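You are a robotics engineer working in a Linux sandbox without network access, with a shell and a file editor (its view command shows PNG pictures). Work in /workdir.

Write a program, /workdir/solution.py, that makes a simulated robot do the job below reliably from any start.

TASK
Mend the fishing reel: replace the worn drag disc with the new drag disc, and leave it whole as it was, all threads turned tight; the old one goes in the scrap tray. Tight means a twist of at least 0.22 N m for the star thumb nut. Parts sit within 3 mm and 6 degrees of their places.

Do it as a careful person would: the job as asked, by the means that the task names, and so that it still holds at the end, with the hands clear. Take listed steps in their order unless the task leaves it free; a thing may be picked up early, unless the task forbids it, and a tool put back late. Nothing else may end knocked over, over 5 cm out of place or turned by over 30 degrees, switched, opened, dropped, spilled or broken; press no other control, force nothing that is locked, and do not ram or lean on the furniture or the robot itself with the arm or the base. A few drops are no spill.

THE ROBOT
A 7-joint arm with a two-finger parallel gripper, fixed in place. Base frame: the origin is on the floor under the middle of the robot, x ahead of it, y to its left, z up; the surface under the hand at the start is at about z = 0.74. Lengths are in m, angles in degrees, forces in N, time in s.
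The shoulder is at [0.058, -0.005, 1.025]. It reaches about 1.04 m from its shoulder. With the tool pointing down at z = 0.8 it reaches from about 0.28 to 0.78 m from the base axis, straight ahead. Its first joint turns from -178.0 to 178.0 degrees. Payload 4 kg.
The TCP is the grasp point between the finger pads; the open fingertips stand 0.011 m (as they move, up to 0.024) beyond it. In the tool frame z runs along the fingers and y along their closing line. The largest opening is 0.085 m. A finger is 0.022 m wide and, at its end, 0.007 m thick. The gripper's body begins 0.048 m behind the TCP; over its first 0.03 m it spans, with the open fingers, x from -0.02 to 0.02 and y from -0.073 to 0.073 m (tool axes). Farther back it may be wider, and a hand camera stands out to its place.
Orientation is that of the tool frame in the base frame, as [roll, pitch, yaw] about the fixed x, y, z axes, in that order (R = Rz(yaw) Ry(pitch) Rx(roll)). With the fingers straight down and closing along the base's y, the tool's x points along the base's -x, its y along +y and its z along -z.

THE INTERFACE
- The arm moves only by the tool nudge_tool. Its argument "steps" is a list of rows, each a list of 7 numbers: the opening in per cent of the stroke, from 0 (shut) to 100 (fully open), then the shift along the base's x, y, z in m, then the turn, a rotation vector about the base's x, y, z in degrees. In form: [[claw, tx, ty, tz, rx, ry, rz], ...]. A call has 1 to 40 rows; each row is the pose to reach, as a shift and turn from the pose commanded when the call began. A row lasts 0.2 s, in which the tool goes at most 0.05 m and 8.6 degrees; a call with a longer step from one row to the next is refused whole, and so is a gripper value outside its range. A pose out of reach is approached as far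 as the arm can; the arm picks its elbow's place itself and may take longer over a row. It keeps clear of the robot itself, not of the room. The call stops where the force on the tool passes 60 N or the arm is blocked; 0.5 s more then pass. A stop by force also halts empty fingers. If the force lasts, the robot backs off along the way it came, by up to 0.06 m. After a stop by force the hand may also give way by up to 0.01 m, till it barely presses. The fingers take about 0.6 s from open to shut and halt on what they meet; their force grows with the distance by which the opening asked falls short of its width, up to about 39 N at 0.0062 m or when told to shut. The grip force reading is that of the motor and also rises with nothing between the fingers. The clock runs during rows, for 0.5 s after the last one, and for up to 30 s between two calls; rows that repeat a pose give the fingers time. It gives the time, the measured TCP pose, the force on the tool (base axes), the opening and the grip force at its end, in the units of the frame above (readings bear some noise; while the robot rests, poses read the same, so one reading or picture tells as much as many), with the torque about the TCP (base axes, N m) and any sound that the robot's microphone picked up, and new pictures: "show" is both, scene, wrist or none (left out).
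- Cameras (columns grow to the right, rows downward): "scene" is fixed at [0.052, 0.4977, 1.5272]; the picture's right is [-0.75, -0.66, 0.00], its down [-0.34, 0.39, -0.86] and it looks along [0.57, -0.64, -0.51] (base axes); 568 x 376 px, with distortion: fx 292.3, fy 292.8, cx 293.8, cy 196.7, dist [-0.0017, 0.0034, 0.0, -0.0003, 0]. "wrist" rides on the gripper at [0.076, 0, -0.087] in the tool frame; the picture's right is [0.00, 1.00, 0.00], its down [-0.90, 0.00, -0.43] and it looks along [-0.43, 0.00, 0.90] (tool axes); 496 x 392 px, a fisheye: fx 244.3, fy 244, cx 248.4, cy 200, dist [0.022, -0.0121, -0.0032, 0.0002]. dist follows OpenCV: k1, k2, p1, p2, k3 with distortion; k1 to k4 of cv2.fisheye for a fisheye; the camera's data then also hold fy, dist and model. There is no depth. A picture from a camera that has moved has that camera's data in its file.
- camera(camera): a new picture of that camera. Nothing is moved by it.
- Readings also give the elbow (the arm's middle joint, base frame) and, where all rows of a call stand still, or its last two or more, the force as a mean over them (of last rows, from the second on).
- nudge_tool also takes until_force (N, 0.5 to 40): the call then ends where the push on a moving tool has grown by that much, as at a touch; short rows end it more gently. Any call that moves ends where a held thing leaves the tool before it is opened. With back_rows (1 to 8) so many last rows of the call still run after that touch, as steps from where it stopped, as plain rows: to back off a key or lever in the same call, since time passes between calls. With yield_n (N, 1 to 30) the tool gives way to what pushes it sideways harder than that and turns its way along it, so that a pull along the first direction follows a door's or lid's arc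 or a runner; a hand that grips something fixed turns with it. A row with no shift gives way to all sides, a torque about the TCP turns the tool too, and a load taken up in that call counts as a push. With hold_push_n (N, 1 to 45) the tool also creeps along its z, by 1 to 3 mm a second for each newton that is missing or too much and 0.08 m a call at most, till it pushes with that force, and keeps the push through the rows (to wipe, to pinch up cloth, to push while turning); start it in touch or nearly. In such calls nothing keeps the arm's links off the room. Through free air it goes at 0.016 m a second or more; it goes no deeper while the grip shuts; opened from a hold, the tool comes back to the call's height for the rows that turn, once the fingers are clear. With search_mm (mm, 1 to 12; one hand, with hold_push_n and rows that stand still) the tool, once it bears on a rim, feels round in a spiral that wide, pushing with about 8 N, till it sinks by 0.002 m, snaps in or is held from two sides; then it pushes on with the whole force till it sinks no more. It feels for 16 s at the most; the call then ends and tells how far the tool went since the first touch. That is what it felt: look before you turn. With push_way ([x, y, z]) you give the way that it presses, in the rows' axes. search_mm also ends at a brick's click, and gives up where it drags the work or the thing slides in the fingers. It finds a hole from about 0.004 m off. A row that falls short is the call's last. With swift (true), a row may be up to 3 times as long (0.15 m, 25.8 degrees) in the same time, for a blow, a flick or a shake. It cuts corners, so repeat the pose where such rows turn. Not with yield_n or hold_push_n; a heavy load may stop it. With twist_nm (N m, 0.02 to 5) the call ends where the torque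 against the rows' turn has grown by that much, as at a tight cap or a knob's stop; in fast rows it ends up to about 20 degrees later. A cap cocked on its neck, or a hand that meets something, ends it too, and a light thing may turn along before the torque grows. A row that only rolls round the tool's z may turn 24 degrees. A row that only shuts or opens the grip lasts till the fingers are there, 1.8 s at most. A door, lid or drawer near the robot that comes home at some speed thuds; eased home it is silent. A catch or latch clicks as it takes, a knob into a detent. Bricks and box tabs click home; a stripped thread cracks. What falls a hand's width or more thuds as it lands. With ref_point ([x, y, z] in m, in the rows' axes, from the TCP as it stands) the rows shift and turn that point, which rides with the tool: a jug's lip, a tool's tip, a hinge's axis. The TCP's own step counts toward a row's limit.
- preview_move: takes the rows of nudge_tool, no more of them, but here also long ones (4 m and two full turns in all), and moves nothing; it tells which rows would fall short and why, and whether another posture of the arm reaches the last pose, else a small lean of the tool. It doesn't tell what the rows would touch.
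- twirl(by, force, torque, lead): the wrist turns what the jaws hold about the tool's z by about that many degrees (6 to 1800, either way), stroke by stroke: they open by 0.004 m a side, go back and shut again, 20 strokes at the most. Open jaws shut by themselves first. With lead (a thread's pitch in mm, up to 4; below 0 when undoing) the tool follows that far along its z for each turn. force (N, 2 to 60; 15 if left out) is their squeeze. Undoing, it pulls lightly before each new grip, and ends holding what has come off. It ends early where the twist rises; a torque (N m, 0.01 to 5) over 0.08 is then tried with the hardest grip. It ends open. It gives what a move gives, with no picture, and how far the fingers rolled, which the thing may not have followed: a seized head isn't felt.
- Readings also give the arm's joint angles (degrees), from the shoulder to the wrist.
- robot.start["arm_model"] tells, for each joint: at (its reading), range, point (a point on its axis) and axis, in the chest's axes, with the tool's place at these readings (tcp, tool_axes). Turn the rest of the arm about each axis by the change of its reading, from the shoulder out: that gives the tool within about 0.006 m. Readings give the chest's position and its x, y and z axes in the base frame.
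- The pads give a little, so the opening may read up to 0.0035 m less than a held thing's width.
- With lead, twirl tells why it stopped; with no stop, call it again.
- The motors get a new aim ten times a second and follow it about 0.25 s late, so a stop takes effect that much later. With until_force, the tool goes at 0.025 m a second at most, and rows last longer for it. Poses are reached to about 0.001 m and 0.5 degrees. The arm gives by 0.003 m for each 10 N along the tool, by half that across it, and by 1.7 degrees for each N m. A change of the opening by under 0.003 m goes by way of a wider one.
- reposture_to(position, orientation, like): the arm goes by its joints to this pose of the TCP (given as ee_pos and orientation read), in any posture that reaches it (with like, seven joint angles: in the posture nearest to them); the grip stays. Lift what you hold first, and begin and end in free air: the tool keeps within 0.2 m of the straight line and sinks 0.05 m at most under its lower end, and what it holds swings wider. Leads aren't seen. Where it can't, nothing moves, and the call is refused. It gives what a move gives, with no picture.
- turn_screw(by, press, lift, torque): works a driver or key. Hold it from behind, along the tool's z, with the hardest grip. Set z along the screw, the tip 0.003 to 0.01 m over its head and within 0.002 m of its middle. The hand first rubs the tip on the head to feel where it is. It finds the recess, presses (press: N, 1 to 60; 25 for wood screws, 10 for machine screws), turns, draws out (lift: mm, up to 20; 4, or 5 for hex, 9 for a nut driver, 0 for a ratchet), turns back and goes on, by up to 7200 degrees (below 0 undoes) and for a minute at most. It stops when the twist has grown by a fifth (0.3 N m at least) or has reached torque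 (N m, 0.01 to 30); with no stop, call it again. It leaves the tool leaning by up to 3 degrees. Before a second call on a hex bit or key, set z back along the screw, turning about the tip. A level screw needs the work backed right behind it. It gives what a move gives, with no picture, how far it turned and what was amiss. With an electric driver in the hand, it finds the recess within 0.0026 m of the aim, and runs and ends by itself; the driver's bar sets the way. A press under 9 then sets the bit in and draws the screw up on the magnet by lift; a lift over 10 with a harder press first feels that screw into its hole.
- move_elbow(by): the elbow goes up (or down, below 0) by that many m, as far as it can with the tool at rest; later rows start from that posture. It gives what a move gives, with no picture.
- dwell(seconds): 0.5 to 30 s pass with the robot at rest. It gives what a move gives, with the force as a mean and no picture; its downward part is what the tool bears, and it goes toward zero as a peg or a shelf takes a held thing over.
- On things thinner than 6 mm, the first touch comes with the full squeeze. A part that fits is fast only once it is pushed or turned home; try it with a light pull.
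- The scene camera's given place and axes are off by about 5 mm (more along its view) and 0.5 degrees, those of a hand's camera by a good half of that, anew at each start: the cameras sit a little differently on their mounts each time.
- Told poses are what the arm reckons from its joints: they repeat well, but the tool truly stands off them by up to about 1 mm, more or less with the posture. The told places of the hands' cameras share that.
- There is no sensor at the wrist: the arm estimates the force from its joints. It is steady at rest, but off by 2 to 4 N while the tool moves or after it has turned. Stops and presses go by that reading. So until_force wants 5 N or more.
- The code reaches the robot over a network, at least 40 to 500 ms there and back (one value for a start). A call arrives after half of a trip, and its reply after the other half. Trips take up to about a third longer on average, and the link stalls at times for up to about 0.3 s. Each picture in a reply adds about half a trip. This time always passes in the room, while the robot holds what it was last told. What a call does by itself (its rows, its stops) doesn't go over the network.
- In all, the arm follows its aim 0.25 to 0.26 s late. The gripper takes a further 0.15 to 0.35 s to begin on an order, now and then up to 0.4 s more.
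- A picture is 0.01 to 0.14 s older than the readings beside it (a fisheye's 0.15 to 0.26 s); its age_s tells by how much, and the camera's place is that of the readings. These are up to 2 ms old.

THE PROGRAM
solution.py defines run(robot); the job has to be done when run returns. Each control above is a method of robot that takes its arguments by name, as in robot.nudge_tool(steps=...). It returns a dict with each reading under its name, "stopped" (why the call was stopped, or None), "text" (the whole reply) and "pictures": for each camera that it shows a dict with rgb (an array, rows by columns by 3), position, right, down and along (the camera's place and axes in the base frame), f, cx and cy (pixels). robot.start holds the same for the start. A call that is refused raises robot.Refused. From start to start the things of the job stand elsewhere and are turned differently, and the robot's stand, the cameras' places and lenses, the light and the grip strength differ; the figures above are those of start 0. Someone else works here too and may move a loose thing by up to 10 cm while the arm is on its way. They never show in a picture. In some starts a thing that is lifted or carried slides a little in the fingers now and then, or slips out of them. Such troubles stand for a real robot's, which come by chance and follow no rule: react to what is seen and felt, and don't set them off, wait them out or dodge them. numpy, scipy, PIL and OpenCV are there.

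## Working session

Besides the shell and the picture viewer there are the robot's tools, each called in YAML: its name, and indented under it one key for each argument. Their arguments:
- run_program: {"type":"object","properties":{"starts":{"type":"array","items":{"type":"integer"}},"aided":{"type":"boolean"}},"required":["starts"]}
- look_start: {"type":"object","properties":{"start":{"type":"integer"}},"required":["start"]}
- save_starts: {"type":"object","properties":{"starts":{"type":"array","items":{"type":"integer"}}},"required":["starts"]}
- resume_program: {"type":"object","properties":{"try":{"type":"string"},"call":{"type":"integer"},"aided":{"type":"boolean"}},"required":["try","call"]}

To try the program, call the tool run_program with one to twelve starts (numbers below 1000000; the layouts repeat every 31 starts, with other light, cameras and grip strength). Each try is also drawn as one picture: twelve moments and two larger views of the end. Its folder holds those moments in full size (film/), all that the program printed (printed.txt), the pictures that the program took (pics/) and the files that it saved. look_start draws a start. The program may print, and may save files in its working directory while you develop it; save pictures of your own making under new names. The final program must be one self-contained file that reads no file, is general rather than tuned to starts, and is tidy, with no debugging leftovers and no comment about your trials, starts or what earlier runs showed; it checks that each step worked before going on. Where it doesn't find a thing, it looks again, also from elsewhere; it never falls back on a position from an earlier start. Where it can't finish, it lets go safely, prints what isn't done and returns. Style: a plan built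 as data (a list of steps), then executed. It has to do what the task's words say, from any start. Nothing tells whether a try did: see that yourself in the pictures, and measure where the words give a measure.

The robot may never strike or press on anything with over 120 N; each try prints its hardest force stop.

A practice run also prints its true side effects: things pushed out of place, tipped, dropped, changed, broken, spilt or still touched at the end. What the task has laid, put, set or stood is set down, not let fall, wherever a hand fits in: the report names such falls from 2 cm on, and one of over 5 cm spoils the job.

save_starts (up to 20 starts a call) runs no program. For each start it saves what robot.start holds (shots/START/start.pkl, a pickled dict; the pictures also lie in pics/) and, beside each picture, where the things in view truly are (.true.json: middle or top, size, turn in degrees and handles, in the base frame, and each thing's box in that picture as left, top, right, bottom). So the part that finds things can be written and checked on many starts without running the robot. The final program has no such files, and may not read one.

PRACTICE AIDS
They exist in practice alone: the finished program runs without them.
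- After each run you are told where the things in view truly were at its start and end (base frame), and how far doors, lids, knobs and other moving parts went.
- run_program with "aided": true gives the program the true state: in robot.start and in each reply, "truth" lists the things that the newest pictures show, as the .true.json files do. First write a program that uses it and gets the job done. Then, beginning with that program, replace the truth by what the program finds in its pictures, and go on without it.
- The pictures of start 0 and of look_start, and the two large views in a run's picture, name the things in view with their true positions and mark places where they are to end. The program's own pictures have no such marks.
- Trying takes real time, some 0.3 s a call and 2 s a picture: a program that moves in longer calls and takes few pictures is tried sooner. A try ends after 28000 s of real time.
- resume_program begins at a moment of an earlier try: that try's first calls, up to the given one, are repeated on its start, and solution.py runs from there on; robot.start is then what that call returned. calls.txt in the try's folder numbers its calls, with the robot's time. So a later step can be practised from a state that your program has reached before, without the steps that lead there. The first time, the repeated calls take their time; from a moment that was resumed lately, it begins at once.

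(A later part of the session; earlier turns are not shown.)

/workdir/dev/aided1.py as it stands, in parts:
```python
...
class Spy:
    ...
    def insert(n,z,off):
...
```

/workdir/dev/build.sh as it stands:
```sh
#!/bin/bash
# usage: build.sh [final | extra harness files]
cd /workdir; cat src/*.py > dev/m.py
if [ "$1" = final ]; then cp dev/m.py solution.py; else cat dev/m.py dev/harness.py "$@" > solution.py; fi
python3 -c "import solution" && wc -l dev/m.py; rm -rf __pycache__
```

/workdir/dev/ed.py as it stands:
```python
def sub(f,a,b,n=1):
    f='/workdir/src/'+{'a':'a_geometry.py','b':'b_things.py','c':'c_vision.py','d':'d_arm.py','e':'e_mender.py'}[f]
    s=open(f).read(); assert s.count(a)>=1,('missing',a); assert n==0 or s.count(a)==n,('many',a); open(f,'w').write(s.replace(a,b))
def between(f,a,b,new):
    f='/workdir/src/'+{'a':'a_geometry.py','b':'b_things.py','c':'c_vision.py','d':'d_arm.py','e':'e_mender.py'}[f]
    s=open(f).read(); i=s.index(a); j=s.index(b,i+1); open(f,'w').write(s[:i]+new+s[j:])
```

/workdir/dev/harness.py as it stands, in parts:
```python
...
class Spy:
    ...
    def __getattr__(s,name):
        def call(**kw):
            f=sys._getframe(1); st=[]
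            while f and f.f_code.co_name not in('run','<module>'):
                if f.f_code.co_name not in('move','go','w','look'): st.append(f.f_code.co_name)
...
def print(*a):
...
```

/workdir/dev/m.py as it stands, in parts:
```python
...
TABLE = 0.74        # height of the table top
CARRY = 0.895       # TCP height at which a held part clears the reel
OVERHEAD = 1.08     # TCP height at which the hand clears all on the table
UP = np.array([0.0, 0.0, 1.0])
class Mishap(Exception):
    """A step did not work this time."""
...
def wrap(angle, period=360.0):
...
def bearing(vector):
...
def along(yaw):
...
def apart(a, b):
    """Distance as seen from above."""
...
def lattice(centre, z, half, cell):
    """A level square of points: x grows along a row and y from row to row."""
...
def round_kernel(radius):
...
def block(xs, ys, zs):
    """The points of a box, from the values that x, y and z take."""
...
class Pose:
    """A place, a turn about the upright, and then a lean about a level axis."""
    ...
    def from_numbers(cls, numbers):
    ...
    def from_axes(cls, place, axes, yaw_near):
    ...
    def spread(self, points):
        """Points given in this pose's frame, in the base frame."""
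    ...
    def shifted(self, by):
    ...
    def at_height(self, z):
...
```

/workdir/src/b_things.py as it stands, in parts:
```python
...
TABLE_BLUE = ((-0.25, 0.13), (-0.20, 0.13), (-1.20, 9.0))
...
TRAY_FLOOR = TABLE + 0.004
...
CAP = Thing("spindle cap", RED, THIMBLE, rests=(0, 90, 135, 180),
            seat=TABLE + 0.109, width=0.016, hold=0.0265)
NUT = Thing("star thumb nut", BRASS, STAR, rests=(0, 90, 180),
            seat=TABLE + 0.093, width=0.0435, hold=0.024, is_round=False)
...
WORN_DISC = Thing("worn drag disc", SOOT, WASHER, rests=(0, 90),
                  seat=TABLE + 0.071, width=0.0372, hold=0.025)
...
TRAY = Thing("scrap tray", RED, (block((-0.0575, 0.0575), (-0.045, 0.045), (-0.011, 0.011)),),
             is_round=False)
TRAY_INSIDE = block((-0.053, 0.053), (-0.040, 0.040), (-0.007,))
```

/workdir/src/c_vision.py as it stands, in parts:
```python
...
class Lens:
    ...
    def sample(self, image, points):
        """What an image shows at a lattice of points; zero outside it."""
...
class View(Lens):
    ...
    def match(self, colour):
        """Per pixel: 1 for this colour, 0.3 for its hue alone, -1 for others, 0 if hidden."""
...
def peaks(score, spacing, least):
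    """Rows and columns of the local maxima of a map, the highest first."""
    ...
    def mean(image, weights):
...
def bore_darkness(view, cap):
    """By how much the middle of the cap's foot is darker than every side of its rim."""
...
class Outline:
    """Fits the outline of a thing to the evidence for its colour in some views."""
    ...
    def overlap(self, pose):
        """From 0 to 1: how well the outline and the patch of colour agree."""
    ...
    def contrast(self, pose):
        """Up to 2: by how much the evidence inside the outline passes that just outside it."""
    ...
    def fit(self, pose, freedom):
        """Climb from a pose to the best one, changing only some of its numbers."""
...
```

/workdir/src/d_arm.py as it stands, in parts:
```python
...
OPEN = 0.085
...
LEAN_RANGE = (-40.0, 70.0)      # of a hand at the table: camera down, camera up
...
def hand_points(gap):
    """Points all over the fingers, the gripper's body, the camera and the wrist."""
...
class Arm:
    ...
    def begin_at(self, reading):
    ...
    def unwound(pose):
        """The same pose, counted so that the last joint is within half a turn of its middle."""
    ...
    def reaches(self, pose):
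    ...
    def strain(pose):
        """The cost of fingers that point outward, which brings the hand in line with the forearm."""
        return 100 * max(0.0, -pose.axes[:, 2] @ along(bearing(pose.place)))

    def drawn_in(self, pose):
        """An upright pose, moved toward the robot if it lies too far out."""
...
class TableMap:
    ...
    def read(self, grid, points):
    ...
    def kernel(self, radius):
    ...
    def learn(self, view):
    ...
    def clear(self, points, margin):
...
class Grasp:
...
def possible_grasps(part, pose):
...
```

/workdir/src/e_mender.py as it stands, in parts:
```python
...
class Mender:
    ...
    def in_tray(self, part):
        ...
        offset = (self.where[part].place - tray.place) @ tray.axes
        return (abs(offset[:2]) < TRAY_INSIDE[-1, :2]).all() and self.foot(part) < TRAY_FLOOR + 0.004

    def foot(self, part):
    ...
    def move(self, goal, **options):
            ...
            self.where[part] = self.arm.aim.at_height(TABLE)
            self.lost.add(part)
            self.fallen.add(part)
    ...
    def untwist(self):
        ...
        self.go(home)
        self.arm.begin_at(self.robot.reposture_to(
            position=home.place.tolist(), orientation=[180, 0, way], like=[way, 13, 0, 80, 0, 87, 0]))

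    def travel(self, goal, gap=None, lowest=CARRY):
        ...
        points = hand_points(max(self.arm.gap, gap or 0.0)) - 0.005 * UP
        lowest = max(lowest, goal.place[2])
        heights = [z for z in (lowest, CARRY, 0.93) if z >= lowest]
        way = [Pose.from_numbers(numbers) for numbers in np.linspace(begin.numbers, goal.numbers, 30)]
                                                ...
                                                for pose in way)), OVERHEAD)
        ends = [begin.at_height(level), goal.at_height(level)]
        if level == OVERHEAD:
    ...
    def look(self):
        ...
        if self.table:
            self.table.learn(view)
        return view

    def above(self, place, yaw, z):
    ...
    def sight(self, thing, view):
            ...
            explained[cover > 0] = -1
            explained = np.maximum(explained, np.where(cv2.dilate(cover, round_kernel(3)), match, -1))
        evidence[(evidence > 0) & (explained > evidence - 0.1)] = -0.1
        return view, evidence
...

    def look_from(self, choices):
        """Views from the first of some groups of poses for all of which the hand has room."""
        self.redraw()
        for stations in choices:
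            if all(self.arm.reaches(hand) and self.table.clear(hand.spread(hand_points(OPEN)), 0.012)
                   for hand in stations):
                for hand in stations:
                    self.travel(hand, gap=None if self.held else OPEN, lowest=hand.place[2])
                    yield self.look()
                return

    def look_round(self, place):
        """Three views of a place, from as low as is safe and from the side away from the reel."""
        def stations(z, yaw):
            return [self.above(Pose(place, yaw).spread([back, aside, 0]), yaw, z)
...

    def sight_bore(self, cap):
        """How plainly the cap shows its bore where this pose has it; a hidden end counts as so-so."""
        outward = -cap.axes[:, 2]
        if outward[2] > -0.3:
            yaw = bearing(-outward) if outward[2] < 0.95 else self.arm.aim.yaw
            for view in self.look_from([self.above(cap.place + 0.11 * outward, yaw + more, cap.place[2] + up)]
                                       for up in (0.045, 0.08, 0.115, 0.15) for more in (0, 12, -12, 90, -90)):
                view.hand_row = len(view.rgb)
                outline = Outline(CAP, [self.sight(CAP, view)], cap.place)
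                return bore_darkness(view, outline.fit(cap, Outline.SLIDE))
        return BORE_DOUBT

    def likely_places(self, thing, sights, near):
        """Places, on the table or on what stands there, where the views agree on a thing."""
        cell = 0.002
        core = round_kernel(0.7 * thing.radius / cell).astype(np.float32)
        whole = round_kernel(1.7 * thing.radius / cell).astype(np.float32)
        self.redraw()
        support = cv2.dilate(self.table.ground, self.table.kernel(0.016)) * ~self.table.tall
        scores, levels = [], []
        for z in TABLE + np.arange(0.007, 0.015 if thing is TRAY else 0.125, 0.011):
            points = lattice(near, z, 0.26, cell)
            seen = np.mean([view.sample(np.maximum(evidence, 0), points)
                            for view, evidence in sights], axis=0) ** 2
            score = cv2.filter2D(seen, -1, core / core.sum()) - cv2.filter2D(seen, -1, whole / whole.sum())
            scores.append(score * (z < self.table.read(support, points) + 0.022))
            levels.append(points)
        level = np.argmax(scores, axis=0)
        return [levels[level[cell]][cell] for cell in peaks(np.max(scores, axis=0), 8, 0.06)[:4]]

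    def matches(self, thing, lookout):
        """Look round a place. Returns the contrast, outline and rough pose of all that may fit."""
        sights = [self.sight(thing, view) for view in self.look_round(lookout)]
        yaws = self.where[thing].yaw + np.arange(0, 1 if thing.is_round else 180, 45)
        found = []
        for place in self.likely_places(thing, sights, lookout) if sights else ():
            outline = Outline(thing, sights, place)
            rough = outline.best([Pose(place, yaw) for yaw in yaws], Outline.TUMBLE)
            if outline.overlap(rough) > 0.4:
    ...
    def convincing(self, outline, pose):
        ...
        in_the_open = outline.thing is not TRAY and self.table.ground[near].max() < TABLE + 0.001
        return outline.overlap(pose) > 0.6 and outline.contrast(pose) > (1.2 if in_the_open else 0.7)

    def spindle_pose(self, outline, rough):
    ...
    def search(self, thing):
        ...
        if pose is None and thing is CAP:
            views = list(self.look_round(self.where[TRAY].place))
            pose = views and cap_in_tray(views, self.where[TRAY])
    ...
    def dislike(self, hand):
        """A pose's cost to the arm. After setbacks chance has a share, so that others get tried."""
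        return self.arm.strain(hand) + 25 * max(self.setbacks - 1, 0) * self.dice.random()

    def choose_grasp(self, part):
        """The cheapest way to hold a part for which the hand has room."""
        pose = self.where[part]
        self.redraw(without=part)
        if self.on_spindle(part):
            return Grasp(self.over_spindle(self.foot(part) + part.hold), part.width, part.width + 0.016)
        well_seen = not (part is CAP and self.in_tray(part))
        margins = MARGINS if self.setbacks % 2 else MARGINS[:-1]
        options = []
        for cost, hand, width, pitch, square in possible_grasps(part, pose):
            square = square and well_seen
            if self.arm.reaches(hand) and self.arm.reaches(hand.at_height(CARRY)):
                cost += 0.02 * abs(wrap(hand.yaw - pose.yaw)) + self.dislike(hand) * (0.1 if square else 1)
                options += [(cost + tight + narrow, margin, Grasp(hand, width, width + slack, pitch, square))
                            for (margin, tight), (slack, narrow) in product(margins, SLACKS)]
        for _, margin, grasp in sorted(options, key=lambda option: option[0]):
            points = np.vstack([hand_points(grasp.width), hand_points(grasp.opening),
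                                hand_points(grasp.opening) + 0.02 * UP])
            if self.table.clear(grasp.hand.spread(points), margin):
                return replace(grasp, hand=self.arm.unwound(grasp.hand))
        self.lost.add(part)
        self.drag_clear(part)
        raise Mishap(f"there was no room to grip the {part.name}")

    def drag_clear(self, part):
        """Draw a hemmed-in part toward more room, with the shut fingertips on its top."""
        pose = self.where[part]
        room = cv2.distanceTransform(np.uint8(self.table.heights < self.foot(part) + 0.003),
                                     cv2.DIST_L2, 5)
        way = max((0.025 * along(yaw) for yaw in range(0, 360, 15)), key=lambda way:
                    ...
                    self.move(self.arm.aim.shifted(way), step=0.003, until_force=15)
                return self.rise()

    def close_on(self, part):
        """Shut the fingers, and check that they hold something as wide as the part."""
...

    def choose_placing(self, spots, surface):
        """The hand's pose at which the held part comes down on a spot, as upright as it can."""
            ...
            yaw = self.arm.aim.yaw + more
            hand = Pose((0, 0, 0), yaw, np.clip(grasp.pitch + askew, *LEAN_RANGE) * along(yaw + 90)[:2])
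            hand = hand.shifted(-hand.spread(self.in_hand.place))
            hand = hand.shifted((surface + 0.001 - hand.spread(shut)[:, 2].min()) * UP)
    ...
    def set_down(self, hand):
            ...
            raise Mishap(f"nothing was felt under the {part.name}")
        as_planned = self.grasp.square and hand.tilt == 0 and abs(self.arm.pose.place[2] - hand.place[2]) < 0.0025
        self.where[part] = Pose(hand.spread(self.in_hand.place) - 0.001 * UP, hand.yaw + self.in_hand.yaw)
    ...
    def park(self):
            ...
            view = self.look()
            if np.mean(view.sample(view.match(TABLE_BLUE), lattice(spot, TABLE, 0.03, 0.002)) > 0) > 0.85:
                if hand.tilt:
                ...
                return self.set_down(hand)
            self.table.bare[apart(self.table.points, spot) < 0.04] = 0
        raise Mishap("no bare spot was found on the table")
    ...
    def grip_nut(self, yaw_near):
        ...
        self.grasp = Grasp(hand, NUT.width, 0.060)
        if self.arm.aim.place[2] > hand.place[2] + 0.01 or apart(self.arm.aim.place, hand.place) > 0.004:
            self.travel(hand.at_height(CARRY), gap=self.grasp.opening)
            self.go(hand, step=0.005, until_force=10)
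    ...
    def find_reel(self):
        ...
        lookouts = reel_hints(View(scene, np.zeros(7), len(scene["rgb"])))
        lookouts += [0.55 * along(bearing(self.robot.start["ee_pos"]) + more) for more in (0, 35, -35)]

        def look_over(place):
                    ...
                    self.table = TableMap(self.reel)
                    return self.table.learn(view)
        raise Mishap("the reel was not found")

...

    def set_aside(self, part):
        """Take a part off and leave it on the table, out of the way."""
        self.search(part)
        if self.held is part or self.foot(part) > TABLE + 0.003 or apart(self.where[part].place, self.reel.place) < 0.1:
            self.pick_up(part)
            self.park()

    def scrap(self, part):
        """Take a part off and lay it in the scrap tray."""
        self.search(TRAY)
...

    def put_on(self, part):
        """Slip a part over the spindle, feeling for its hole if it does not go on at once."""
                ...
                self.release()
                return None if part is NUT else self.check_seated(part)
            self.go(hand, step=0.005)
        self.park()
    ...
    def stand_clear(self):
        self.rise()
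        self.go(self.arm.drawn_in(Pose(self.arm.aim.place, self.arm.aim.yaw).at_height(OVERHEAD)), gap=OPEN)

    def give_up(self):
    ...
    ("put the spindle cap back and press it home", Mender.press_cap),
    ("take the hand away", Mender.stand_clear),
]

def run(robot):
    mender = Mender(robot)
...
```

```bash
cd /workdir; grep -h "Trouble" runs/*/printed.txt | sed 's/.*: //' | sort | uniq -c | sort -rn; grep -l "not where it should" runs/*/printed.txt | while read f; do echo $f; grep "not where" $f; done
```

```text
     30 the arm did not arrive (out of reach)
     27 the spindle cap slipped out of the fingers
     24 the spindle cap did not go on the spindle
     20 the star thumb nut slipped out of the fingers
     19 the spindle cap was not found
     15 the pressure plate slipped out of the fingers
     10 there is no room to grip the star thumb nut
     10 the new drag disc slipped out of the fingers
      9 the nut did not become tight
      8 the worn drag disc slipped out of the fingers
      6 the fingers missed the worn drag disc
      4 there was no room to grip the spindle cap
      3 there is no room to grip the worn drag disc
      3 there is no room to grip the spindle cap
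      3 the spindle cap is not where it should be
      3 the fingers met something on their way to the new drag disc
      2 the fingers missed the star thumb nut
      2 the fingers missed the spindle cap
      2 the fingers missed the pressure plate
      2 the fingers missed the new drag disc
      1 the star thumb nut is not where it should be
      1 the pressure plate is not where it should be
      1 the new drag disc is not where it should be
      1 the held thing left the tool; the commanded pose is now the measured one)
      1 the fingers met something on their way to the pressure plate
runs/019_start4/printed.txt
Trouble in the step 'put the spindle cap back and press it home': the spindle cap is not where it should be
runs/020_start7/printed.txt
Trouble in the step 'put the spindle cap back and press it home': the spindle cap is not where it should be
runs/021_start22/printed.txt
fake failed the pressure plate is not where it should be
runs/022_start26/printed.txt
Trouble in the step 'put the new drag disc on': the new drag disc is not where it should be
runs/023_start27/printed.txt
Trouble in the step 'put the pressure plate back': the pressure plate is not where it should be
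runs/023_start30/printed.txt
Trouble in the step 'put the star thumb nut back and turn it tight': the star thumb nut is not where it should be
runs/025_start37/printed.txt
Trouble in the step 'play': the spindle cap is not where it should be
```

```bash
cd /workdir; for r in 019_start4 020_start7 022_start26 023_start27 023_start30; do echo "== $r"; grep -B6 -A14 "not where it should" runs/$r/log.txt | grep -v "look_from" | cut -c1-170; done
```

```text
== 019_start4
339 put_on>release [0.6151, -0.1814, 0.8762] [179.7, -0.9, -0.2] F [-0.5, 0.5, -1.0] T -0.01 g 0.0324 j 8 22 
340 put_on>release [0.6112, -0.1803, 0.8866] [-179.9, 0.0, -0.2] F [0.2, 1.5, -0.9] T -0.19 g 0.0324 j 8 22 
341 check_seated>rise [0.6113, -0.181, 0.8944] [-179.8, 0.1, -0.2] F [0.6, 1.0, -0.7] T -0.07 g 0.0324 j 8 22 
342 put_on>check_seated [0.6117, -0.1807, 0.9345] [180.0, -0.2, -0.1] F [1.6, 0.6, -0.5] T -0.07 g 0.0853 j 8 22 
343 PIC press_cap>put_on>check_seated>confirm
     overlap spindle cap 0.0 [ 566.27 -171.18  856.5 ] 0
  #!! Trouble in the step 'put the spindle cap back and press it home': the spindle cap is not where it should be
344 give_up>stand_clear [0.6114, -0.1805, 1.0799] [179.9, 0.1, -0.2] F [0.0, 1.8, -1.2] T -0.11 g 0.0853 j 8 21 
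  #!! Not done: put the spindle cap back and press it home; take the hand away
  #!! cpu 30 calls 344 clock 537.0
== 020_start7
238 put_on>feel [0.6295, 0.3748, 0.8793] [179.9, -0.1, 45.3] F [-0.7, 0.0, -0.3] T 0.01 g 0.0125 j 38 61 17 36 -15 84 18 ['stopped in row 10: the force on the tool change
239 put_on>release [0.6295, 0.3748, 0.8792] [179.9, -0.1, 45.3] F [-0.5, 0.6, -0.5] T 0.01 g 0.0316 j 38 61 17 36 -15 84 18 
240 put_on>release [0.6293, 0.375, 0.8989] [179.9, -0.1, 45.3] F [0.5, 0.4, -0.5] T -0.04 g 0.0316 j 38 61 17 34 -15 87 17 
241 put_on>check_seated [0.6284, 0.375, 0.9333] [179.9, -0.1, 45.3] F [1.1, 0.6, 0.1] T -0.02 g 0.085 j 37 60 17 28 -15 92 16 
242 PIC press_cap>put_on>check_seated>confirm
     overlap spindle cap 0.0 [595.88 342.11 856.5 ] 0
  #!! Trouble in the step 'put the spindle cap back and press it home': the spindle cap is not where it should be
== 022_start26
  # confirm d=2.0 new drag disc at [390.91 358.94 744.5 ] tilt 0 err [ -0.09  -0.06 -12.  ] true tilt 0 dyaw 1
  # grasp new drag disc [390.91 358.94 765.   225.11   0.     0.  ] pitch 0.0 True 0.016
467 pick_up>travel [0.3909, 0.3588, 0.8944] [-180.0, -0.1, 45.1] F [0.0, -1.3, -1.5] T 0.01 g 0.0531 j 28 37 -32 90 22 59 -20 
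468 pick_up>travel [0.3905, 0.3584, 0.8297] [-180.0, -0.1, 45.1] F [0.0, 1.2, -1.1] T -0.08 g 0.0531 j 30 42 -29 95 25 50 -23 
469 PIC put_on>hold_square>pick_up>pick_up>confirm
     overlap new drag disc 0.9 [387.04 354.94 744.5 ] 0
  #!! Trouble in the step 'put the new drag disc on': the new drag disc is not where it should be
     overlap new drag disc 0.99 [390.91 358.57 759.  ] 4
     best 7403 [389.79 360.32 744.5 ] [0. 0.]
     best 10030 [390.79 358.57 759.5 ] [-182.67   -6.  ]
  # found new drag disc at [389.79 360.32 744.5 ] tilt 0 err [ -1.21   1.32 -12.  ] true tilt 0 dyaw 1
  # grasp new drag disc [394.98 363.33 765.   210.11   0.     0.  ] pitch 0.0 False 0.016
== 023_start27
  #!! Trouble in the step 'put the pressure plate back': the arm did not arrive (out of reach)
  # grasp pressure plate [317.   412.   783.08 120.     0.     0.  ] pitch 0.0 True 0.016
632 pick_up>travel [0.2961, 0.4482, 0.895] [-180.0, -69.7, -59.5] F [-0.8, 0.3, 0.0] T -0.06 g 0.0535 j 96 83 60 35 -1 118 -115 
633 pick_up>travel [0.2794, 0.4781, 0.8954] [180.0, 0.2, -60.1] F [-0.7, -0.7, 0.0] T 0.17 g 0.0409 j 91 43 46 84 -32 67 -100 
634 PIC put_on>hold_square>pick_up>pick_up>confirm
     overlap pressure plate 0.96 [308.5  430.5  759.58] 0
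  #!! Trouble in the step 'put the pressure plate back': the pressure plate is not where it should be
     overlap pressure plate 0.98 [308.75 431.63 748.17] 3
     contrast 1.6
     overlap pressure plate 0.65 [170.5 308.  767. ] 43
     contrast 0.31
     overlap pressure plate 0.68 [143.62 336.5  771.  ] 53
     contrast 0.24
     overlap pressure plate 0.69 [141.62 338.   770.  ] 50
     contrast 0.2
== 023_start30
     overlap pressure plate 0.6 [ 78.78 610.96 826.5 ] 0
  # confirm d=0.8 pressure plate at [ 78.78 610.96 826.5 ] tilt 0 err [-1.22 -0.04 -0.  ] true tilt 0 dyaw 10
  # grasp star thumb nut [-65.13 547.62 764.   179.7    0.     0.  ] pitch 0.0 True 0.016
422 pick_up>travel [-0.1409, 0.548, 0.8952] [-179.9, 0.0, -0.3] F [2.4, 4.2, -2.7] T 0.21 g 0.0601 j 106 45 -8 68 6 67 -114 
423 PIC tighten_nut>put_on>hold_square>pick_up>pick_up>confirm
     overlap star thumb nut 0.0 [-62.13 550.62 746.  ] 0
  #!! Trouble in the step 'put the star thumb nut back and turn it tight': the star thumb nut is not where it should be
     overlap star thumb nut 0.82 [-95.13 505.12 747.33] 10
     contrast 1.41
```

```bash
cd /workdir; awk 'length>100{print FILENAME": "FNR": "length}' src/*.py | wc -l; python3 -m black --version; python3 -m pyflakes --version; python3 -m pycodestyle --version; python3 --version; cp -r src dev/src_before_tidy; awk 'length>100{print FILENAME": "FNR": "$0}' src/[a-d]*.py
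```

```text
26
Python 3.13.15
src/d_arm.py: 86:         """The cost of fingers that point outward, which brings the hand in line with the forearm."""
python3.13: No module named black
python3.13: No module named pyflakes
python3.13: No module named pycodestyle
```

```bash
cd /workdir; cat > dev/p6.py <<'EOF'
from ed import *
sub('d','"""The cost of fingers that point outward, which brings the hand in line with the forearm."""','"""The cost of fingers that point outward, in line with the forearm."""')
sub('e','''        return (abs(offset[:2]) < TRAY_INSIDE[-1, :2]).all() and self.foot(part) < TRAY_FLOOR + 0.004
''','''        inside = (abs(offset[:2]) < TRAY_INSIDE[-1, :2]).all()
        return inside and self.foot(part) < TRAY_FLOOR + 0.004
''')
sub('e','''        self.arm.begin_at(self.robot.reposture_to(
            position=home.place.tolist(), orientation=[180, 0, way], like=[way, 13, 0, 80, 0, 87, 0]))
''','''        self.arm.begin_at(self.robot.reposture_to(position=home.place.tolist(),
                                                  orientation=[180, 0, way],
                                                  like=[way, 13, 0, 80, 0, 87, 0]))
''')
between('e','''        lowest = max(lowest, goal.place[2])
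''','''        ends = [begin.at_height''','''        way = [Pose.from_numbers(row) for row in np.linspace(begin.numbers, goal.numbers, 30)]
        lowest = max(lowest, goal.place[2])

        def passable(z):
            return all(self.table.clear(pose.at_height(z).spread(points), 0.012) for pose in way)

        level = next((z for z in (lowest, CARRY, 0.93) if z >= lowest and passable(z)), OVERHEAD)
''')
sub('e','''            explained = np.maximum(explained, np.where(cv2.dilate(cover, round_kernel(3)), match, -1))
''','''            cover = cv2.dilate(cover, round_kernel(3))
            explained = np.maximum(explained, np.where(cover, match, -1))
''')
between('e','    def look_from(','    def look_round(','''    def look_from(self, choices):
        """Views from the first of some groups of poses for all of which the hand has room."""
        def has_room(hand):
            points = hand.spread(hand_points(OPEN))
            return self.arm.reaches(hand) and self.table.clear(points, 0.012)

        self.redraw()
        views = []
        for hand in next((group for group in choices if all(map(has_room, group))), ()):
            self.travel(hand, gap=None if self.held else OPEN, lowest=hand.place[2])
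            views.append(self.look())
        return views

''')
between('e','    def sight_bore(','    def matches(','''    def sight_bore(self, cap):
        """How plainly the cap shows its bore at the end where this pose has it."""
        outward = -cap.axes[:, 2]
        if outward[2] < -0.3:
            return BORE_DOUBT
        yaw = bearing(-outward) if outward[2] < 0.95 else self.arm.aim.yaw
        views = self.look_from(
            [self.above(cap.place + 0.11 * outward, yaw + more, cap.place[2] + up)]
            for up in (0.045, 0.08, 0.115, 0.15) for more in (0, 12, -12, 90, -90))
        if not views:
            return BORE_DOUBT
        view = views[0]
        view.hand_row = len(view.rgb)
        outline = Outline(CAP, [self.sight(CAP, view)], cap.place)
        return bore_darkness(view, outline.fit(cap, Outline.SLIDE))

    def likely_places(self, thing, sights, near):
        """Places, on the table or on what stands there, where the views agree on a thing."""
        cell = 0.002

        def mean_within(image, radius):
            disc = round_kernel(radius / cell).astype(np.float32)
            return cv2.filter2D(image, -1, disc / disc.sum())

        self.redraw()
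        support = cv2.dilate(self.table.ground, self.table.kernel(0.016)) * ~self.table.tall
        scores, levels = [], []
        for z in TABLE + np.arange(0.007, 0.015 if thing is TRAY else 0.125, 0.011):
            points = lattice(near, z, 0.26, cell)
            seen = np.mean([view.sample(np.maximum(evidence, 0), points)
                            for view, evidence in sights], axis=0) ** 2
            score = mean_within(seen, 0.7 * thing.radius) - mean_within(seen, 1.7 * thing.radius)
            scores.append(score * (z < self.table.read(support, points) + 0.022))
            levels.append(points)
        level = np.argmax(scores, axis=0)
        return [levels[level[peak]][peak] for peak in peaks(np.max(scores, axis=0), 8, 0.06)[:4]]

''')
sub('e','''        return outline.overlap(pose) > 0.6 and outline.contrast(pose) > (1.2 if in_the_open else 0.7)
''','''        least_contrast = 1.2 if in_the_open else 0.7
        return outline.overlap(pose) > 0.6 and outline.contrast(pose) > least_contrast
''')
sub('e','views = list(self.look_round(self.where[TRAY].place))','views = self.look_round(self.where[TRAY].place)')
sub('e','''"""A pose's cost to the arm. After setbacks chance has a share, so that others get tried."""''','''"""A pose's cost to the arm. After setbacks chance has a share, so others get tried."""''')
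between('e','    def choose_grasp(','    def drag_clear(','''    def choose_grasp(self, part):
        """The cheapest way to hold a part for which the hand has room."""
        pose = self.where[part]
        self.redraw(without=part)
        if self.on_spindle(part):
            hand = self.over_spindle(self.foot(part) + part.hold)
            return Grasp(hand, part.width, part.width + 0.016)
        well_seen = not (part is CAP and self.in_tray(part))
        margins = MARGINS if self.setbacks % 2 else MARGINS[:-1]
        options = []
        for cost, hand, width, pitch, square in possible_grasps(part, pose):
            if not (self.arm.reaches(hand) and self.arm.reaches(hand.at_height(CARRY))):
                continue
            square = square and well_seen
            cost += 0.02 * abs(wrap(hand.yaw - pose.yaw))
            cost += self.dislike(hand) * (0.1 if square else 1.0)
            for (margin, tight), (slack, narrow) in product(margins, SLACKS):
                grasp = Grasp(hand, width, width + slack, pitch, square)
                options.append((cost + tight + narrow, margin, grasp))
        for _, margin, grasp in sorted(options, key=lambda option: option[0]):
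            points = np.vstack([hand_points(grasp.width), hand_points(grasp.opening),
                                hand_points(grasp.opening) + 0.02 * UP])
            if self.table.clear(grasp.hand.spread(points), margin):
                return replace(grasp, hand=self.arm.unwound(grasp.hand))
        self.lost.add(part)
        self.drag_clear(part)
        raise Mishap(f"there was no room to grip the {part.name}")

''')
between('e','    def close_on(','    def choose_placing(','''    def abandon(self, part, why):
        """Let go of a part that is not as it was believed to be."""
        self.release()
        self.lost.add(part)
        raise Mishap(why)

    def close_on(self, part):
        """Shut the fingers, and check that they hold something as wide as the part."""
        self.arm.move(self.arm.aim, gap=0.0, rest=1)
        if abs(self.arm.reading["finger_gap"] - self.grasp.width) > 0.006:
            self.abandon(part, f"the fingers missed the {part.name}")

    def take_over(self, part):
        hand, pose = self.arm.aim, self.where[part]
        self.held = part
        self.fallen.discard(part)
        self.in_hand = Pose.from_axes((pose.place - hand.place) @ hand.axes,
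                                      hand.axes.T @ pose.axes, 0.0)

    def aim_at(self, part):
        """Choose a grasp. Of a part that stands loose, see on the way that it is still there."""
        self.grasp = self.choose_grasp(part)
        if self.grasp.square and not self.on_spindle(part):
            lookout = self.above(self.where[part].place, self.grasp.hand.yaw, CARRY)
            self.travel(lookout, gap=self.grasp.opening)
            self.where[part] = self.confirm(part, 0.012)
            self.grasp = self.choose_grasp(part)
            self.travel(self.grasp.hand.shifted(0.065 * UP), gap=self.grasp.opening)
            self.confirm(part, 0.004)

    def pick_up(self, part):
        """Take a part from the spindle, or from wherever it lies."""
        if self.held is part:
            return
        self.search(part)
        if part is NUT and self.on_spindle(part):
            self.unscrew()
            return
        self.aim_at(part)
        hand, opening = self.grasp.hand, self.grasp.opening
        ready = hand.shifted(0.02 * hand.axes[:, 2])
        if apart(self.arm.aim.place, ready.place) > 0.001 or abs(self.arm.aim.yaw - ready.yaw) > 1:
            self.travel(ready.at_height(max(CARRY, ready.place[2])), gap=opening)
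        self.go(ready, gap=opening, step=0.02, rest=1)
        self.move(hand, step=0.003, until_force=8)
        if self.arm.aim.place[2] > hand.place[2] + 0.003:
            self.abandon(part, f"the fingers met something on their way to the {part.name}")
        self.close_on(part)
        self.take_over(part)
        if not self.move(self.arm.aim.shifted(0.02 * UP), step=0.003, until_force=18):
            self.abandon(part, f"the {part.name} does not come away")
        if self.arm.aim.place[2] < CARRY:
            near_axis = apart(hand.place, self.reel.place) < 0.01
            self.go(self.arm.aim.at_height(CARRY), step=0.005 if near_axis else 0.02)

''')
sub('e','''            hand = Pose((0, 0, 0), yaw, np.clip(grasp.pitch + askew, *LEAN_RANGE) * along(yaw + 90)[:2])
''','''            lean = np.clip(grasp.pitch + askew, *LEAN_RANGE) * along(yaw + 90)
            hand = Pose((0, 0, 0), yaw, lean[:2])
''')
between('e','        as_planned = ','        self.lost.add(part)','''        height_error = abs(self.arm.pose.place[2] - hand.place[2])
        as_planned = self.grasp.square and hand.tilt == 0 and height_error < 0.0025
        self.where[part] = Pose(hand.spread(self.in_hand.place) - 0.001 * UP,
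                                hand.yaw + self.in_hand.yaw)
''')
between('e','            if np.mean(view.sample(view.match(TABLE_BLUE)','            self.table.bare[apart','''            bare = view.sample(view.match(TABLE_BLUE), lattice(spot, TABLE, 0.03, 0.002)) > 0
            if bare.mean() > 0.85:
                if hand.tilt:
                    self.travel(hand.at_height(CARRY))
                self.set_down(hand)
                return
''')
sub('e','''                return self.rise()
''','''                self.rise()
                return
''')
sub('e','''        if self.arm.aim.place[2] > hand.place[2] + 0.01 or apart(self.arm.aim.place, hand.place) > 0.004:
''','''        offset = self.arm.aim.place - hand.place
        if offset[2] > 0.01 or apart(offset, 0.0) > 0.004:
''')
sub('e','''        lookouts += [0.55 * along(bearing(self.robot.start["ee_pos"]) + more) for more in (0, 35, -35)]
''','''        ahead = bearing(self.robot.start["ee_pos"])
        lookouts += [0.55 * along(ahead + more) for more in (0, 35, -35)]
''')
sub('e','''                    return self.table.learn(view)
''','''                    self.table.learn(view)
                    return
''')
between('e','    def set_aside(','    def scrap(','''    def set_aside(self, part):
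        """Take a part off and leave it on the table, out of the way."""
        self.search(part)
        near_reel = apart(self.where[part].place, self.reel.place) < 0.1
        if self.held is part or near_reel or self.foot(part) > TABLE + 0.003:
            self.pick_up(part)
            self.park()

''')
between('e','    def scrap(','    def put_on(','''    def sight_tray(self):
        self.redraw()
        self.travel(self.above(self.where[TRAY].place, self.arm.aim.yaw, CARRY))
        self.where[TRAY] = self.confirm(TRAY, 0.02)

    def is_scrapped(self, part):
        """Look whether a part lies flat in the tray, and was laid there."""
        if self.held is part or part in self.fallen or not self.in_tray(part):
            return False
        self.sight_tray()
        self.confirm(part, 0.02)
        return self.in_tray(part) and self.where[part].tilt < 10

    def scrap(self, part):
        """Lay a part in the scrap tray, unless it is seen to lie there."""
        self.search(TRAY)
        self.search(part)
        if self.is_scrapped(part):
            return
        self.pick_up(part)
        self.sight_tray()
        spots = [(1000 * apart(offset, 0.0), self.where[TRAY].spread(offset))
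                 for offset in block((-0.02, -0.01, 0, 0.01, 0.02), (-0.01, 0, 0.01), (0,))]
        hand = self.choose_placing(spots, TRAY_FLOOR)
        self.travel(hand.at_height(CARRY))
        self.confirm(TRAY, 0.006)
        self.set_down(hand)
        if not self.is_scrapped(part):
            raise Mishap(f"the {part.name} does not lie in the tray")

''')
sub('e','''                return None if part is NUT else self.check_seated(part)
''','''                if part is not NUT:
                    self.check_seated(part)
                return
''')
sub('e','''        self.go(self.arm.drawn_in(Pose(self.arm.aim.place, self.arm.aim.yaw).at_height(OVERHEAD)), gap=OPEN)
''','''        high = Pose(self.arm.aim.place, self.arm.aim.yaw).at_height(OVERHEAD)
        self.go(self.arm.drawn_in(high), gap=OPEN)
''')
sub('e','''    ("take the hand away"''','''    ("see that the worn drag disc still lies in the scrap tray", Mender.scrap, WORN_DISC),
    ("take the hand away"''')
s=open('/workdir/src/e_mender.py').read()
s=s[:s.index('def run(robot)')]+'''def attempt(mender, name, skill, *things):
    """Try a step till it works, or the tries are used up. Tells whether it worked."""
    for setbacks in range(TRIES):
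        mender.setbacks = setbacks
        try:
            skill(mender, *things)
            return True
        except (Mishap, mender.robot.Refused) as trouble:
            print(f"Trouble in the step '{name}': {trouble}")
    return False


def run(robot):
    mender = Mender(robot)
    for index, step in enumerate(PLAN):
        if not attempt(mender, *step):
            mender.give_up()
            print("Not done:", "; ".join(name for name, *_ in PLAN[index:]))
            return
    print("The reel is mended, and the worn disc lies in the scrap tray.")
'''
open('/workdir/src/e_mender.py','w').write(s)
EOF
python3 dev/p6.py; awk 'length>100{print FILENAME": "FNR": "$0}' src/*.py; sed -i "s/not in('run','<module>')/not in('run','attempt','<module>')/" dev/harness.py; dev/build.sh
```

```text
1487 dev/m.py
```

```bash
cd /workdir; python3 - <<'EOF'
import sys; sys.path.insert(0,'dev')
from ed import *
sub('e','''        self.confirm(part, 0.02)
        return self.in_tray''','''        self.where[part] = self.confirm(part, 0.02)
        return self.in_tray''')
EOF
cat > dev/x_lose.py <<'EOF'

def lose(m,part):
    m.lost.add(part); n=S[0].n; m.search(part); print('LOSE',part.name,'calls',S[0].n-n,(m.where[part].place-m.reel.place)*1000,m.on_spindle(part))
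new=[]
for st in PLAN:
    if st[1] is Mender.set_aside or st[0].startswith('lay the'): new.append(('lose',lose,st[2]))
    new.append(st)
    if st[1] is Mender.put_on: new.append(('lose',lose,st[2]))
PLAN[:]=new
EOF
dev/build.sh dev/x_lose.py
```

```text
1487 dev/m.py
```

run_program:
  starts: [1,2,5,6,16,18]
  aided: true

```text
start 1: the program ran to its end; ended at 2246 s after 1434 calls; force stops 0; side effects: none; picture: runs/026_start1/film.png
truly, at the start (base frame, m): reel spool middle [0.488, 0.445, 0.799], turned -45.0 degrees; new drag disc middle [0.373, 0.561, 0.744], turned -2.0 degrees; pressure plate middle [0.488, 0.445, 0.826], turned -45.0 degrees; star thumb nut middle [0.488, 0.445, 0.839], turned -45.0 degrees; spindle cap middle [0.488, 0.445, 0.856], turned -45.0 degrees; worn drag disc middle [0.488, 0.445, 0.815], turned -45.0 degrees; reel scrap top [0.642, 0.291, 0.744], turned -78.0 degrees
truly, at the end (base frame, m): reel spool middle [0.488, 0.445, 0.799], turned -45.0 degrees; new drag disc middle [0.373, 0.561, 0.744], turned -2.0 degrees; pressure plate middle [0.488, 0.445, 0.826], turned -45.0 degrees; star thumb nut middle [0.439, 0.286, 0.746], turned 135.0 degrees; spindle cap middle [0.376, 0.351, 0.747], turned -45.0 degrees; worn drag disc middle [0.488, 0.445, 0.815], turned -45.0 degrees; reel scrap top [0.642, 0.291, 0.744], turned -78.0 degrees; reel leaflet middle [0.774, 0.529, 0.873], turned -42.0 degrees; scrap tray middle [0.642, 0.291, 0.751], turned -78.0 degrees
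LOSE spindle cap calls 15 [  0.    0.  116.5] True
LOSE star thumb nut calls 7 [ 0.  0. 99.] True
Trouble in the step 'lose': the pressure plate was not found
Trouble in the step 'lose': the pressure plate was not found
Trouble in the step 'lose': the pressure plate was not found
Trouble in the step 'lose': the pressure plate was not found
Trouble in the step 'lose': the pressure plate was not found
Trouble in the step 'lose': the pressure plate was not found
Trouble in the step 'lose': the pressure plate was not found
Trouble in the step 'lose': the pressure plate was not found
Not done: lose; lift the pressure plate off and set it aside; lose; lay the worn drag disc in the scrap tray; put the new drag disc on; lose; put the pressure plate back; lose; put the star thumb nut back and turn it tight; put the spindle cap back and press it home; see that the worn drag disc still lies in the scrap tray; take the hand away
cpu 229 calls 1434 clock 2245.7

start 2: the program ran to its end; ended at 2291 s after 1516 calls; force stops 0; side effects: none; picture: runs/026_start2/film.png
truly, at the start (base frame, m): reel spool middle [0.594, 0.34, 0.799], turned -45.0 degrees; new drag disc middle [0.537, 0.486, 0.744], turned -51.0 degrees; pressure plate middle [0.594, 0.34, 0.826], turned -45.0 degrees; star thumb nut middle [0.594, 0.34, 0.839], turned -45.0 degrees; spindle cap middle [0.594, 0.34, 0.856], turned -45.0 degrees; worn drag disc middle [0.594, 0.34, 0.815], turned -45.0 degrees; reel scrap top [0.626, 0.179, 0.744], turned -43.0 degrees
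truly, at the end (base frame, m): reel spool middle [0.594, 0.34, 0.799], turned -45.0 degrees; new drag disc middle [0.537, 0.486, 0.744], turned -51.0 degrees; pressure plate middle [0.594, 0.34, 0.826], turned -45.0 degrees; star thumb nut middle [0.419, 0.308, 0.746], turned 135.0 degrees; spindle cap middle [0.483, 0.243, 0.747], turned -45.0 degrees; worn drag disc middle [0.594, 0.34, 0.815], turned -45.0 degrees; reel scrap top [0.626, 0.179, 0.744], turned -43.0 degrees; scrap tray middle [0.626, 0.179, 0.751], turned -43.0 degrees; reel leaflet middle [0.85, 0.442, 0.873], turned -40.0 degrees
LOSE spindle cap calls 15 [  0.    0.  116.5] True
LOSE star thumb nut calls 7 [ 0.  0. 99.] True
Trouble in the step 'lose': the pressure plate was not found
Trouble in the step 'lose': the pressure plate was not found
Trouble in the step 'lose': the pressure plate was not found
Trouble in the step 'lose': the pressure plate was not found
Trouble in the step 'lose': the pressure plate was not found
Trouble in the step 'lose': the pressure plate was not found
Trouble in the step 'lose': the pressure plate was not found
Trouble in the step 'lose': the pressure plate was not found
Not done: lose; lift the pressure plate off and set it aside; lose; lay the worn drag disc in the scrap tray; put the new drag disc on; lose; put the pressure plate back; lose; put the star thumb nut back and turn it tight; put the spindle cap back and press it home; see that the worn drag disc still lies in the scrap tray; take the hand away
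cpu 231 calls 1516 clock 2290.8

start 5: the program ran to its end; ended at 1988 s after 1436 calls; force stops 0; side effects: none; picture: runs/026_start5/film.png
truly, at the start (base frame, m): reel spool middle [0.558, 0.446, 0.799], turned -45.0 degrees; new drag disc middle [0.332, 0.456, 0.744], turned 139.0 degrees; pressure plate middle [0.558, 0.446, 0.826], turned -45.0 degrees; star thumb nut middle [0.558, 0.446, 0.839], turned -45.0 degrees; spindle cap middle [0.558, 0.446, 0.856], turned -45.0 degrees; worn drag disc middle [0.558, 0.446, 0.815], turned -45.0 degrees; reel scrap top [0.554, 0.249, 0.744], turned -66.0 degrees
truly, at the end (base frame, m): reel spool middle [0.558, 0.446, 0.799], turned -45.0 degrees; new drag disc middle [0.332, 0.456, 0.744], turned 139.0 degrees; pressure plate middle [0.558, 0.446, 0.826], turned -45.0 degrees; star thumb nut middle [0.41, 0.51, 0.746], turned 135.0 degrees; spindle cap middle [0.443, 0.35, 0.747], turned -45.0 degrees; worn drag disc middle [0.558, 0.446, 0.815], turned -45.0 degrees; reel scrap top [0.554, 0.249, 0.744], turned -66.0 degrees; coil pin middle [0.219, 0.721, 0.768], turned -45.0 degrees; coil rest middle [0.251, 0.753, 0.761], turned -45.0 degrees; mosquito coil middle [0.275, 0.778, 0.778], turned -45.0 degrees
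LOSE spindle cap calls 13 [  0.    0.  116.5] True
LOSE star thumb nut calls 7 [ 0.  0. 99.] True
Trouble in the step 'lose': the pressure plate was not found
Trouble in the step 'lose': the pressure plate was not found
Trouble in the step 'lose': the pressure plate was not found
Trouble in the step 'lose': the pressure plate was not found
Trouble in the step 'lose': the pressure plate was not found
Trouble in the step 'lose': the pressure plate was not found
Trouble in the step 'lose': the pressure plate was not found
Trouble in the step 'lose': the pressure plate was not found
Not done: lose; lift the pressure plate off and set it aside; lose; lay the worn drag disc in the scrap tray; put the new drag disc on; lose; put the pressure plate back; lose; put the star thumb nut back and turn it tight; put the spindle cap back and press it home; see that the worn drag disc still lies in the scrap tray; take the hand away
cpu 238 calls 1436 clock 1987.5

start 6: the program ran to its end; ended at 2492 s after 1492 calls; force stops 0; side effects: none; picture: runs/026_start6/film.png
truly, at the start (base frame, m): reel spool middle [0.523, 0.481, 0.799], turned -45.0 degrees; new drag disc middle [0.378, 0.596, 0.744], turned -16.0 degrees; pressure plate middle [0.523, 0.481, 0.826], turned -45.0 degrees; star thumb nut middle [0.523, 0.481, 0.839], turned -45.0 degrees; spindle cap middle [0.523, 0.481, 0.856], turned -45.0 degrees; worn drag disc middle [0.523, 0.481, 0.815], turned -45.0 degrees; reel scrap top [0.6, 0.318, 0.744], turned -67.0 degrees; scrap tray middle [0.6, 0.318, 0.751], turned -67.0 degrees
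truly, at the end (base frame, m): reel spool middle [0.523, 0.481, 0.799], turned -45.0 degrees; new drag disc middle [0.378, 0.596, 0.744], turned -16.0 degrees; pressure plate middle [0.523, 0.481, 0.826], turned -45.0 degrees; star thumb nut middle [0.363, 0.448, 0.746], turned 135.0 degrees; spindle cap middle [0.411, 0.384, 0.747], turned -45.0 degrees; worn drag disc middle [0.523, 0.481, 0.815], turned -45.0 degrees; reel scrap top [0.6, 0.318, 0.744], turned -67.0 degrees; scrap tray middle [0.6, 0.318, 0.751], turned -67.0 degrees; reel leaflet middle [0.787, 0.531, 0.873], turned -63.0 degrees
LOSE spindle cap calls 15 [  0.    0.  116.5] True
LOSE star thumb nut calls 7 [ 0.  0. 99.] True
Trouble in the step 'lose': the pressure plate was not found
Trouble in the step 'lose': the pressure plate was not found
Trouble in the step 'lose': the pressure plate was not found
Trouble in the step 'lose': the pressure plate was not found
Trouble in the step 'lose': the pressure plate was not found
Trouble in the step 'lose': the pressure plate was not found
Trouble in the step 'lose': the pressure plate was not found
Trouble in the step 'lose': the pressure plate was not found
Not done: lose; lift the pressure plate off and set it aside; lose; lay the worn drag disc in the scrap tray; put the new drag disc on; lose; put the pressure plate back; lose; put the star thumb nut back and turn it tight; put the spindle cap back and press it home; see that the worn drag disc still lies in the scrap tray; take the hand away
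cpu 235 calls 1492 clock 2492.0

start 16: the program ran to its end; ended at 1114 s after 783 calls; force stops 0; side effects: none; picture: runs/026_start16/film.png
truly, at the start (base frame, m): reel spool middle [0.523, 0.41, 0.799], turned -45.0 degrees; new drag disc middle [0.461, 0.546, 0.744], turned -34.0 degrees; pressure plate middle [0.523, 0.41, 0.826], turned -45.0 degrees; star thumb nut middle [0.523, 0.41, 0.839], turned -45.0 degrees; spindle cap middle [0.523, 0.41, 0.856], turned -45.0 degrees; worn drag disc middle [0.523, 0.41, 0.815], turned -45.0 degrees; reel scrap top [0.505, 0.225, 0.744], turned -28.0 degrees
truly, at the end (base frame, m): reel spool middle [0.523, 0.41, 0.799], turned -45.0 degrees; new drag disc middle [0.461, 0.546, 0.744], turned -34.0 degrees; pressure plate middle [0.523, 0.41, 0.826], turned -45.0 degrees; star thumb nut middle [0.349, 0.411, 0.746], turned 136.0 degrees; spindle cap middle [0.398, 0.331, 0.747], turned -45.0 degrees; worn drag disc middle [0.523, 0.41, 0.815], turned -45.0 degrees; reel scrap top [0.505, 0.225, 0.744], turned -28.0 degrees; burner dish middle [0.092, 0.841, 0.756], turned -45.0 degrees; coil pin middle [0.184, 0.686, 0.768], turned -45.0 degrees; ash pan middle [-0.043, 0.948, 0.75], turned -45.0 degrees; coil rest middle [0.215, 0.718, 0.761], turned -45.0 degrees; mosquito coil middle [0.24, 0.743, 0.778], turned -45.0 degrees; burner cover middle [0.063, 1.054, 0.78], turned -45.0 degrees
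LOSE spindle cap calls 15 [  0.    0.  116.5] True
LOSE star thumb nut calls 7 [ 0.  0. 99.] True
Trouble in the step 'lose': the pressure plate was not found
Trouble in the step 'lose': the pressure plate was not found
Trouble in the step 'lose': the pressure plate was not found
Traceback (most recent call last):
  File "solution.py", line 1553, in run
    try: _run(S[0])
         ~~~~^^^^^^
  File "solution.py", line 1483, in run
    if not attempt(mender, *step):
           ~~~~~~~^^^^^^^^^^^^^^^
  File "solution.py", line 1473, in attempt
    skill(mender, *things)
    ~~~~~^^^^^^^^^^^^^^^^^
  File "solution.py", line 1575, in lose
    m.lost.add(part); n=S[0].n; m.search(part); print('LOSE',part.name,'calls',S[0].n-n,(m.where[part].place-m.reel.place)*1000,m.on_spindle(part))
                                ~~~~~~~~^^^^^^
  File "solution.py", line 1529, in w
    r=old(self,*a,**k); fn(self,r,pre,*a); return r
  File "solution.py", line 1023, in search
    pose = self.follow_leads(thing)
  File "solution.py", line 1008, in follow_leads
    if among(visited[-1], rough.place) and self.convincing(outline, rough):
                                           ~~~~~~~~~~~~~~~^^^^^^^^^^^^^^^^
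  File "solution.py", line 949, in convincing
    in_the_open = outline.thing is not TRAY and self.table.ground[near].max() < TABLE + 0.001
                                                ~~~~~~~~~~~~~~~~~~~~~~~~~~~^^
ValueError: zero-size array to reduction operation maximum which has no identity

cpu 113 calls 783 clock 1113.5

start 18: the program ran to its end; ended at 536 s after 348 calls; force stops 0; side effects: none; picture: runs/026_start18/film.png
truly, at the start (base frame, m): reel spool middle [0.56, -0.13, 0.799], turned -90.0 degrees; new drag disc middle [0.635, -0.019, 0.744], turned 33.0 degrees; pressure plate middle [0.56, -0.13, 0.826], turned -90.0 degrees; star thumb nut middle [0.56, -0.13, 0.839], turned -90.0 degrees; spindle cap middle [0.56, -0.13, 0.856], turned -90.0 degrees; worn drag disc middle [0.56, -0.13, 0.815], turned -90.0 degrees; reel scrap top [0.487, -0.291, 0.744], turned -118.0 degrees; coil pin middle [0.515, 0.305, 0.768], turned -90.0 degrees; mosquito coil middle [0.595, 0.305, 0.778], turned -90.0 degrees; coil rest middle [0.56, 0.305, 0.761], turned -90.0 degrees
truly, at the end (base frame, m): reel spool middle [0.56, -0.13, 0.799], turned -90.0 degrees; new drag disc middle [0.635, -0.019, 0.744], turned 33.0 degrees; pressure plate middle [0.56, -0.13, 0.826], turned -90.0 degrees; star thumb nut middle [0.432, -0.015, 0.746], turned 90.0 degrees; reel scrap top [0.487, -0.291, 0.744], turned -118.0 degrees; burner dish middle [0.56, 0.48, 0.756], turned -90.0 degrees; ash pan middle [0.54, 0.65, 0.75], turned -90.0 degrees; burner cover middle [0.69, 0.65, 0.78], turned -90.0 degrees; coil pin middle [0.515, 0.305, 0.768], turned -90.0 degrees; coil rest middle [0.56, 0.305, 0.761], turned -90.0 degrees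; mosquito coil middle [0.595, 0.305, 0.778], turned -90.0 degrees; burner leaflet middle [0.899, 0.48, 0.873], turned -90.0 degrees
LOSE spindle cap calls 15 [  0.    0.  116.5] True
LOSE star thumb nut calls 7 [ 0.  0. 99.] True
Traceback (most recent call last):
  File "solution.py", line 1553, in run
    try: _run(S[0])
         ~~~~^^^^^^
  File "solution.py", line 1483, in run
    if not attempt(mender, *step):
           ~~~~~~~^^^^^^^^^^^^^^^
  File "solution.py", line 1473, in attempt
    skill(mender, *things)
    ~~~~~^^^^^^^^^^^^^^^^^
  File "solution.py", line 1575, in lose
    m.lost.add(part); n=S[0].n; m.search(part); print('LOSE',part.name,'calls',S[0].n-n,(m.where[part].place-m.reel.place)*1000,m.on_spindle(part))
                                ~~~~~~~~^^^^^^
  File "solution.py", line 1529, in w
    r=old(self,*a,**k); fn(self,r,pre,*a); return r
  File "solution.py", line 1023, in search
    pose = self.follow_leads(thing)
  File "solution.py", line 1008, in follow_leads
    if among(visited[-1], rough.place) and self.convincing(outline, rough):
                                           ~~~~~~~~~~~~~~~^^^^^^^^^^^^^^^^
  File "solution.py", line 949, in convincing
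    in_the_open = outline.thing is not TRAY and self.table.ground[near].max() < TABLE + 0.001
                                                ~~~~~~~~~~~~~~~~~~~~~~~~~~~^^
ValueError: zero-size array to reduction operation maximum which has no identity

cpu 36 calls 348 clock 536.0
```

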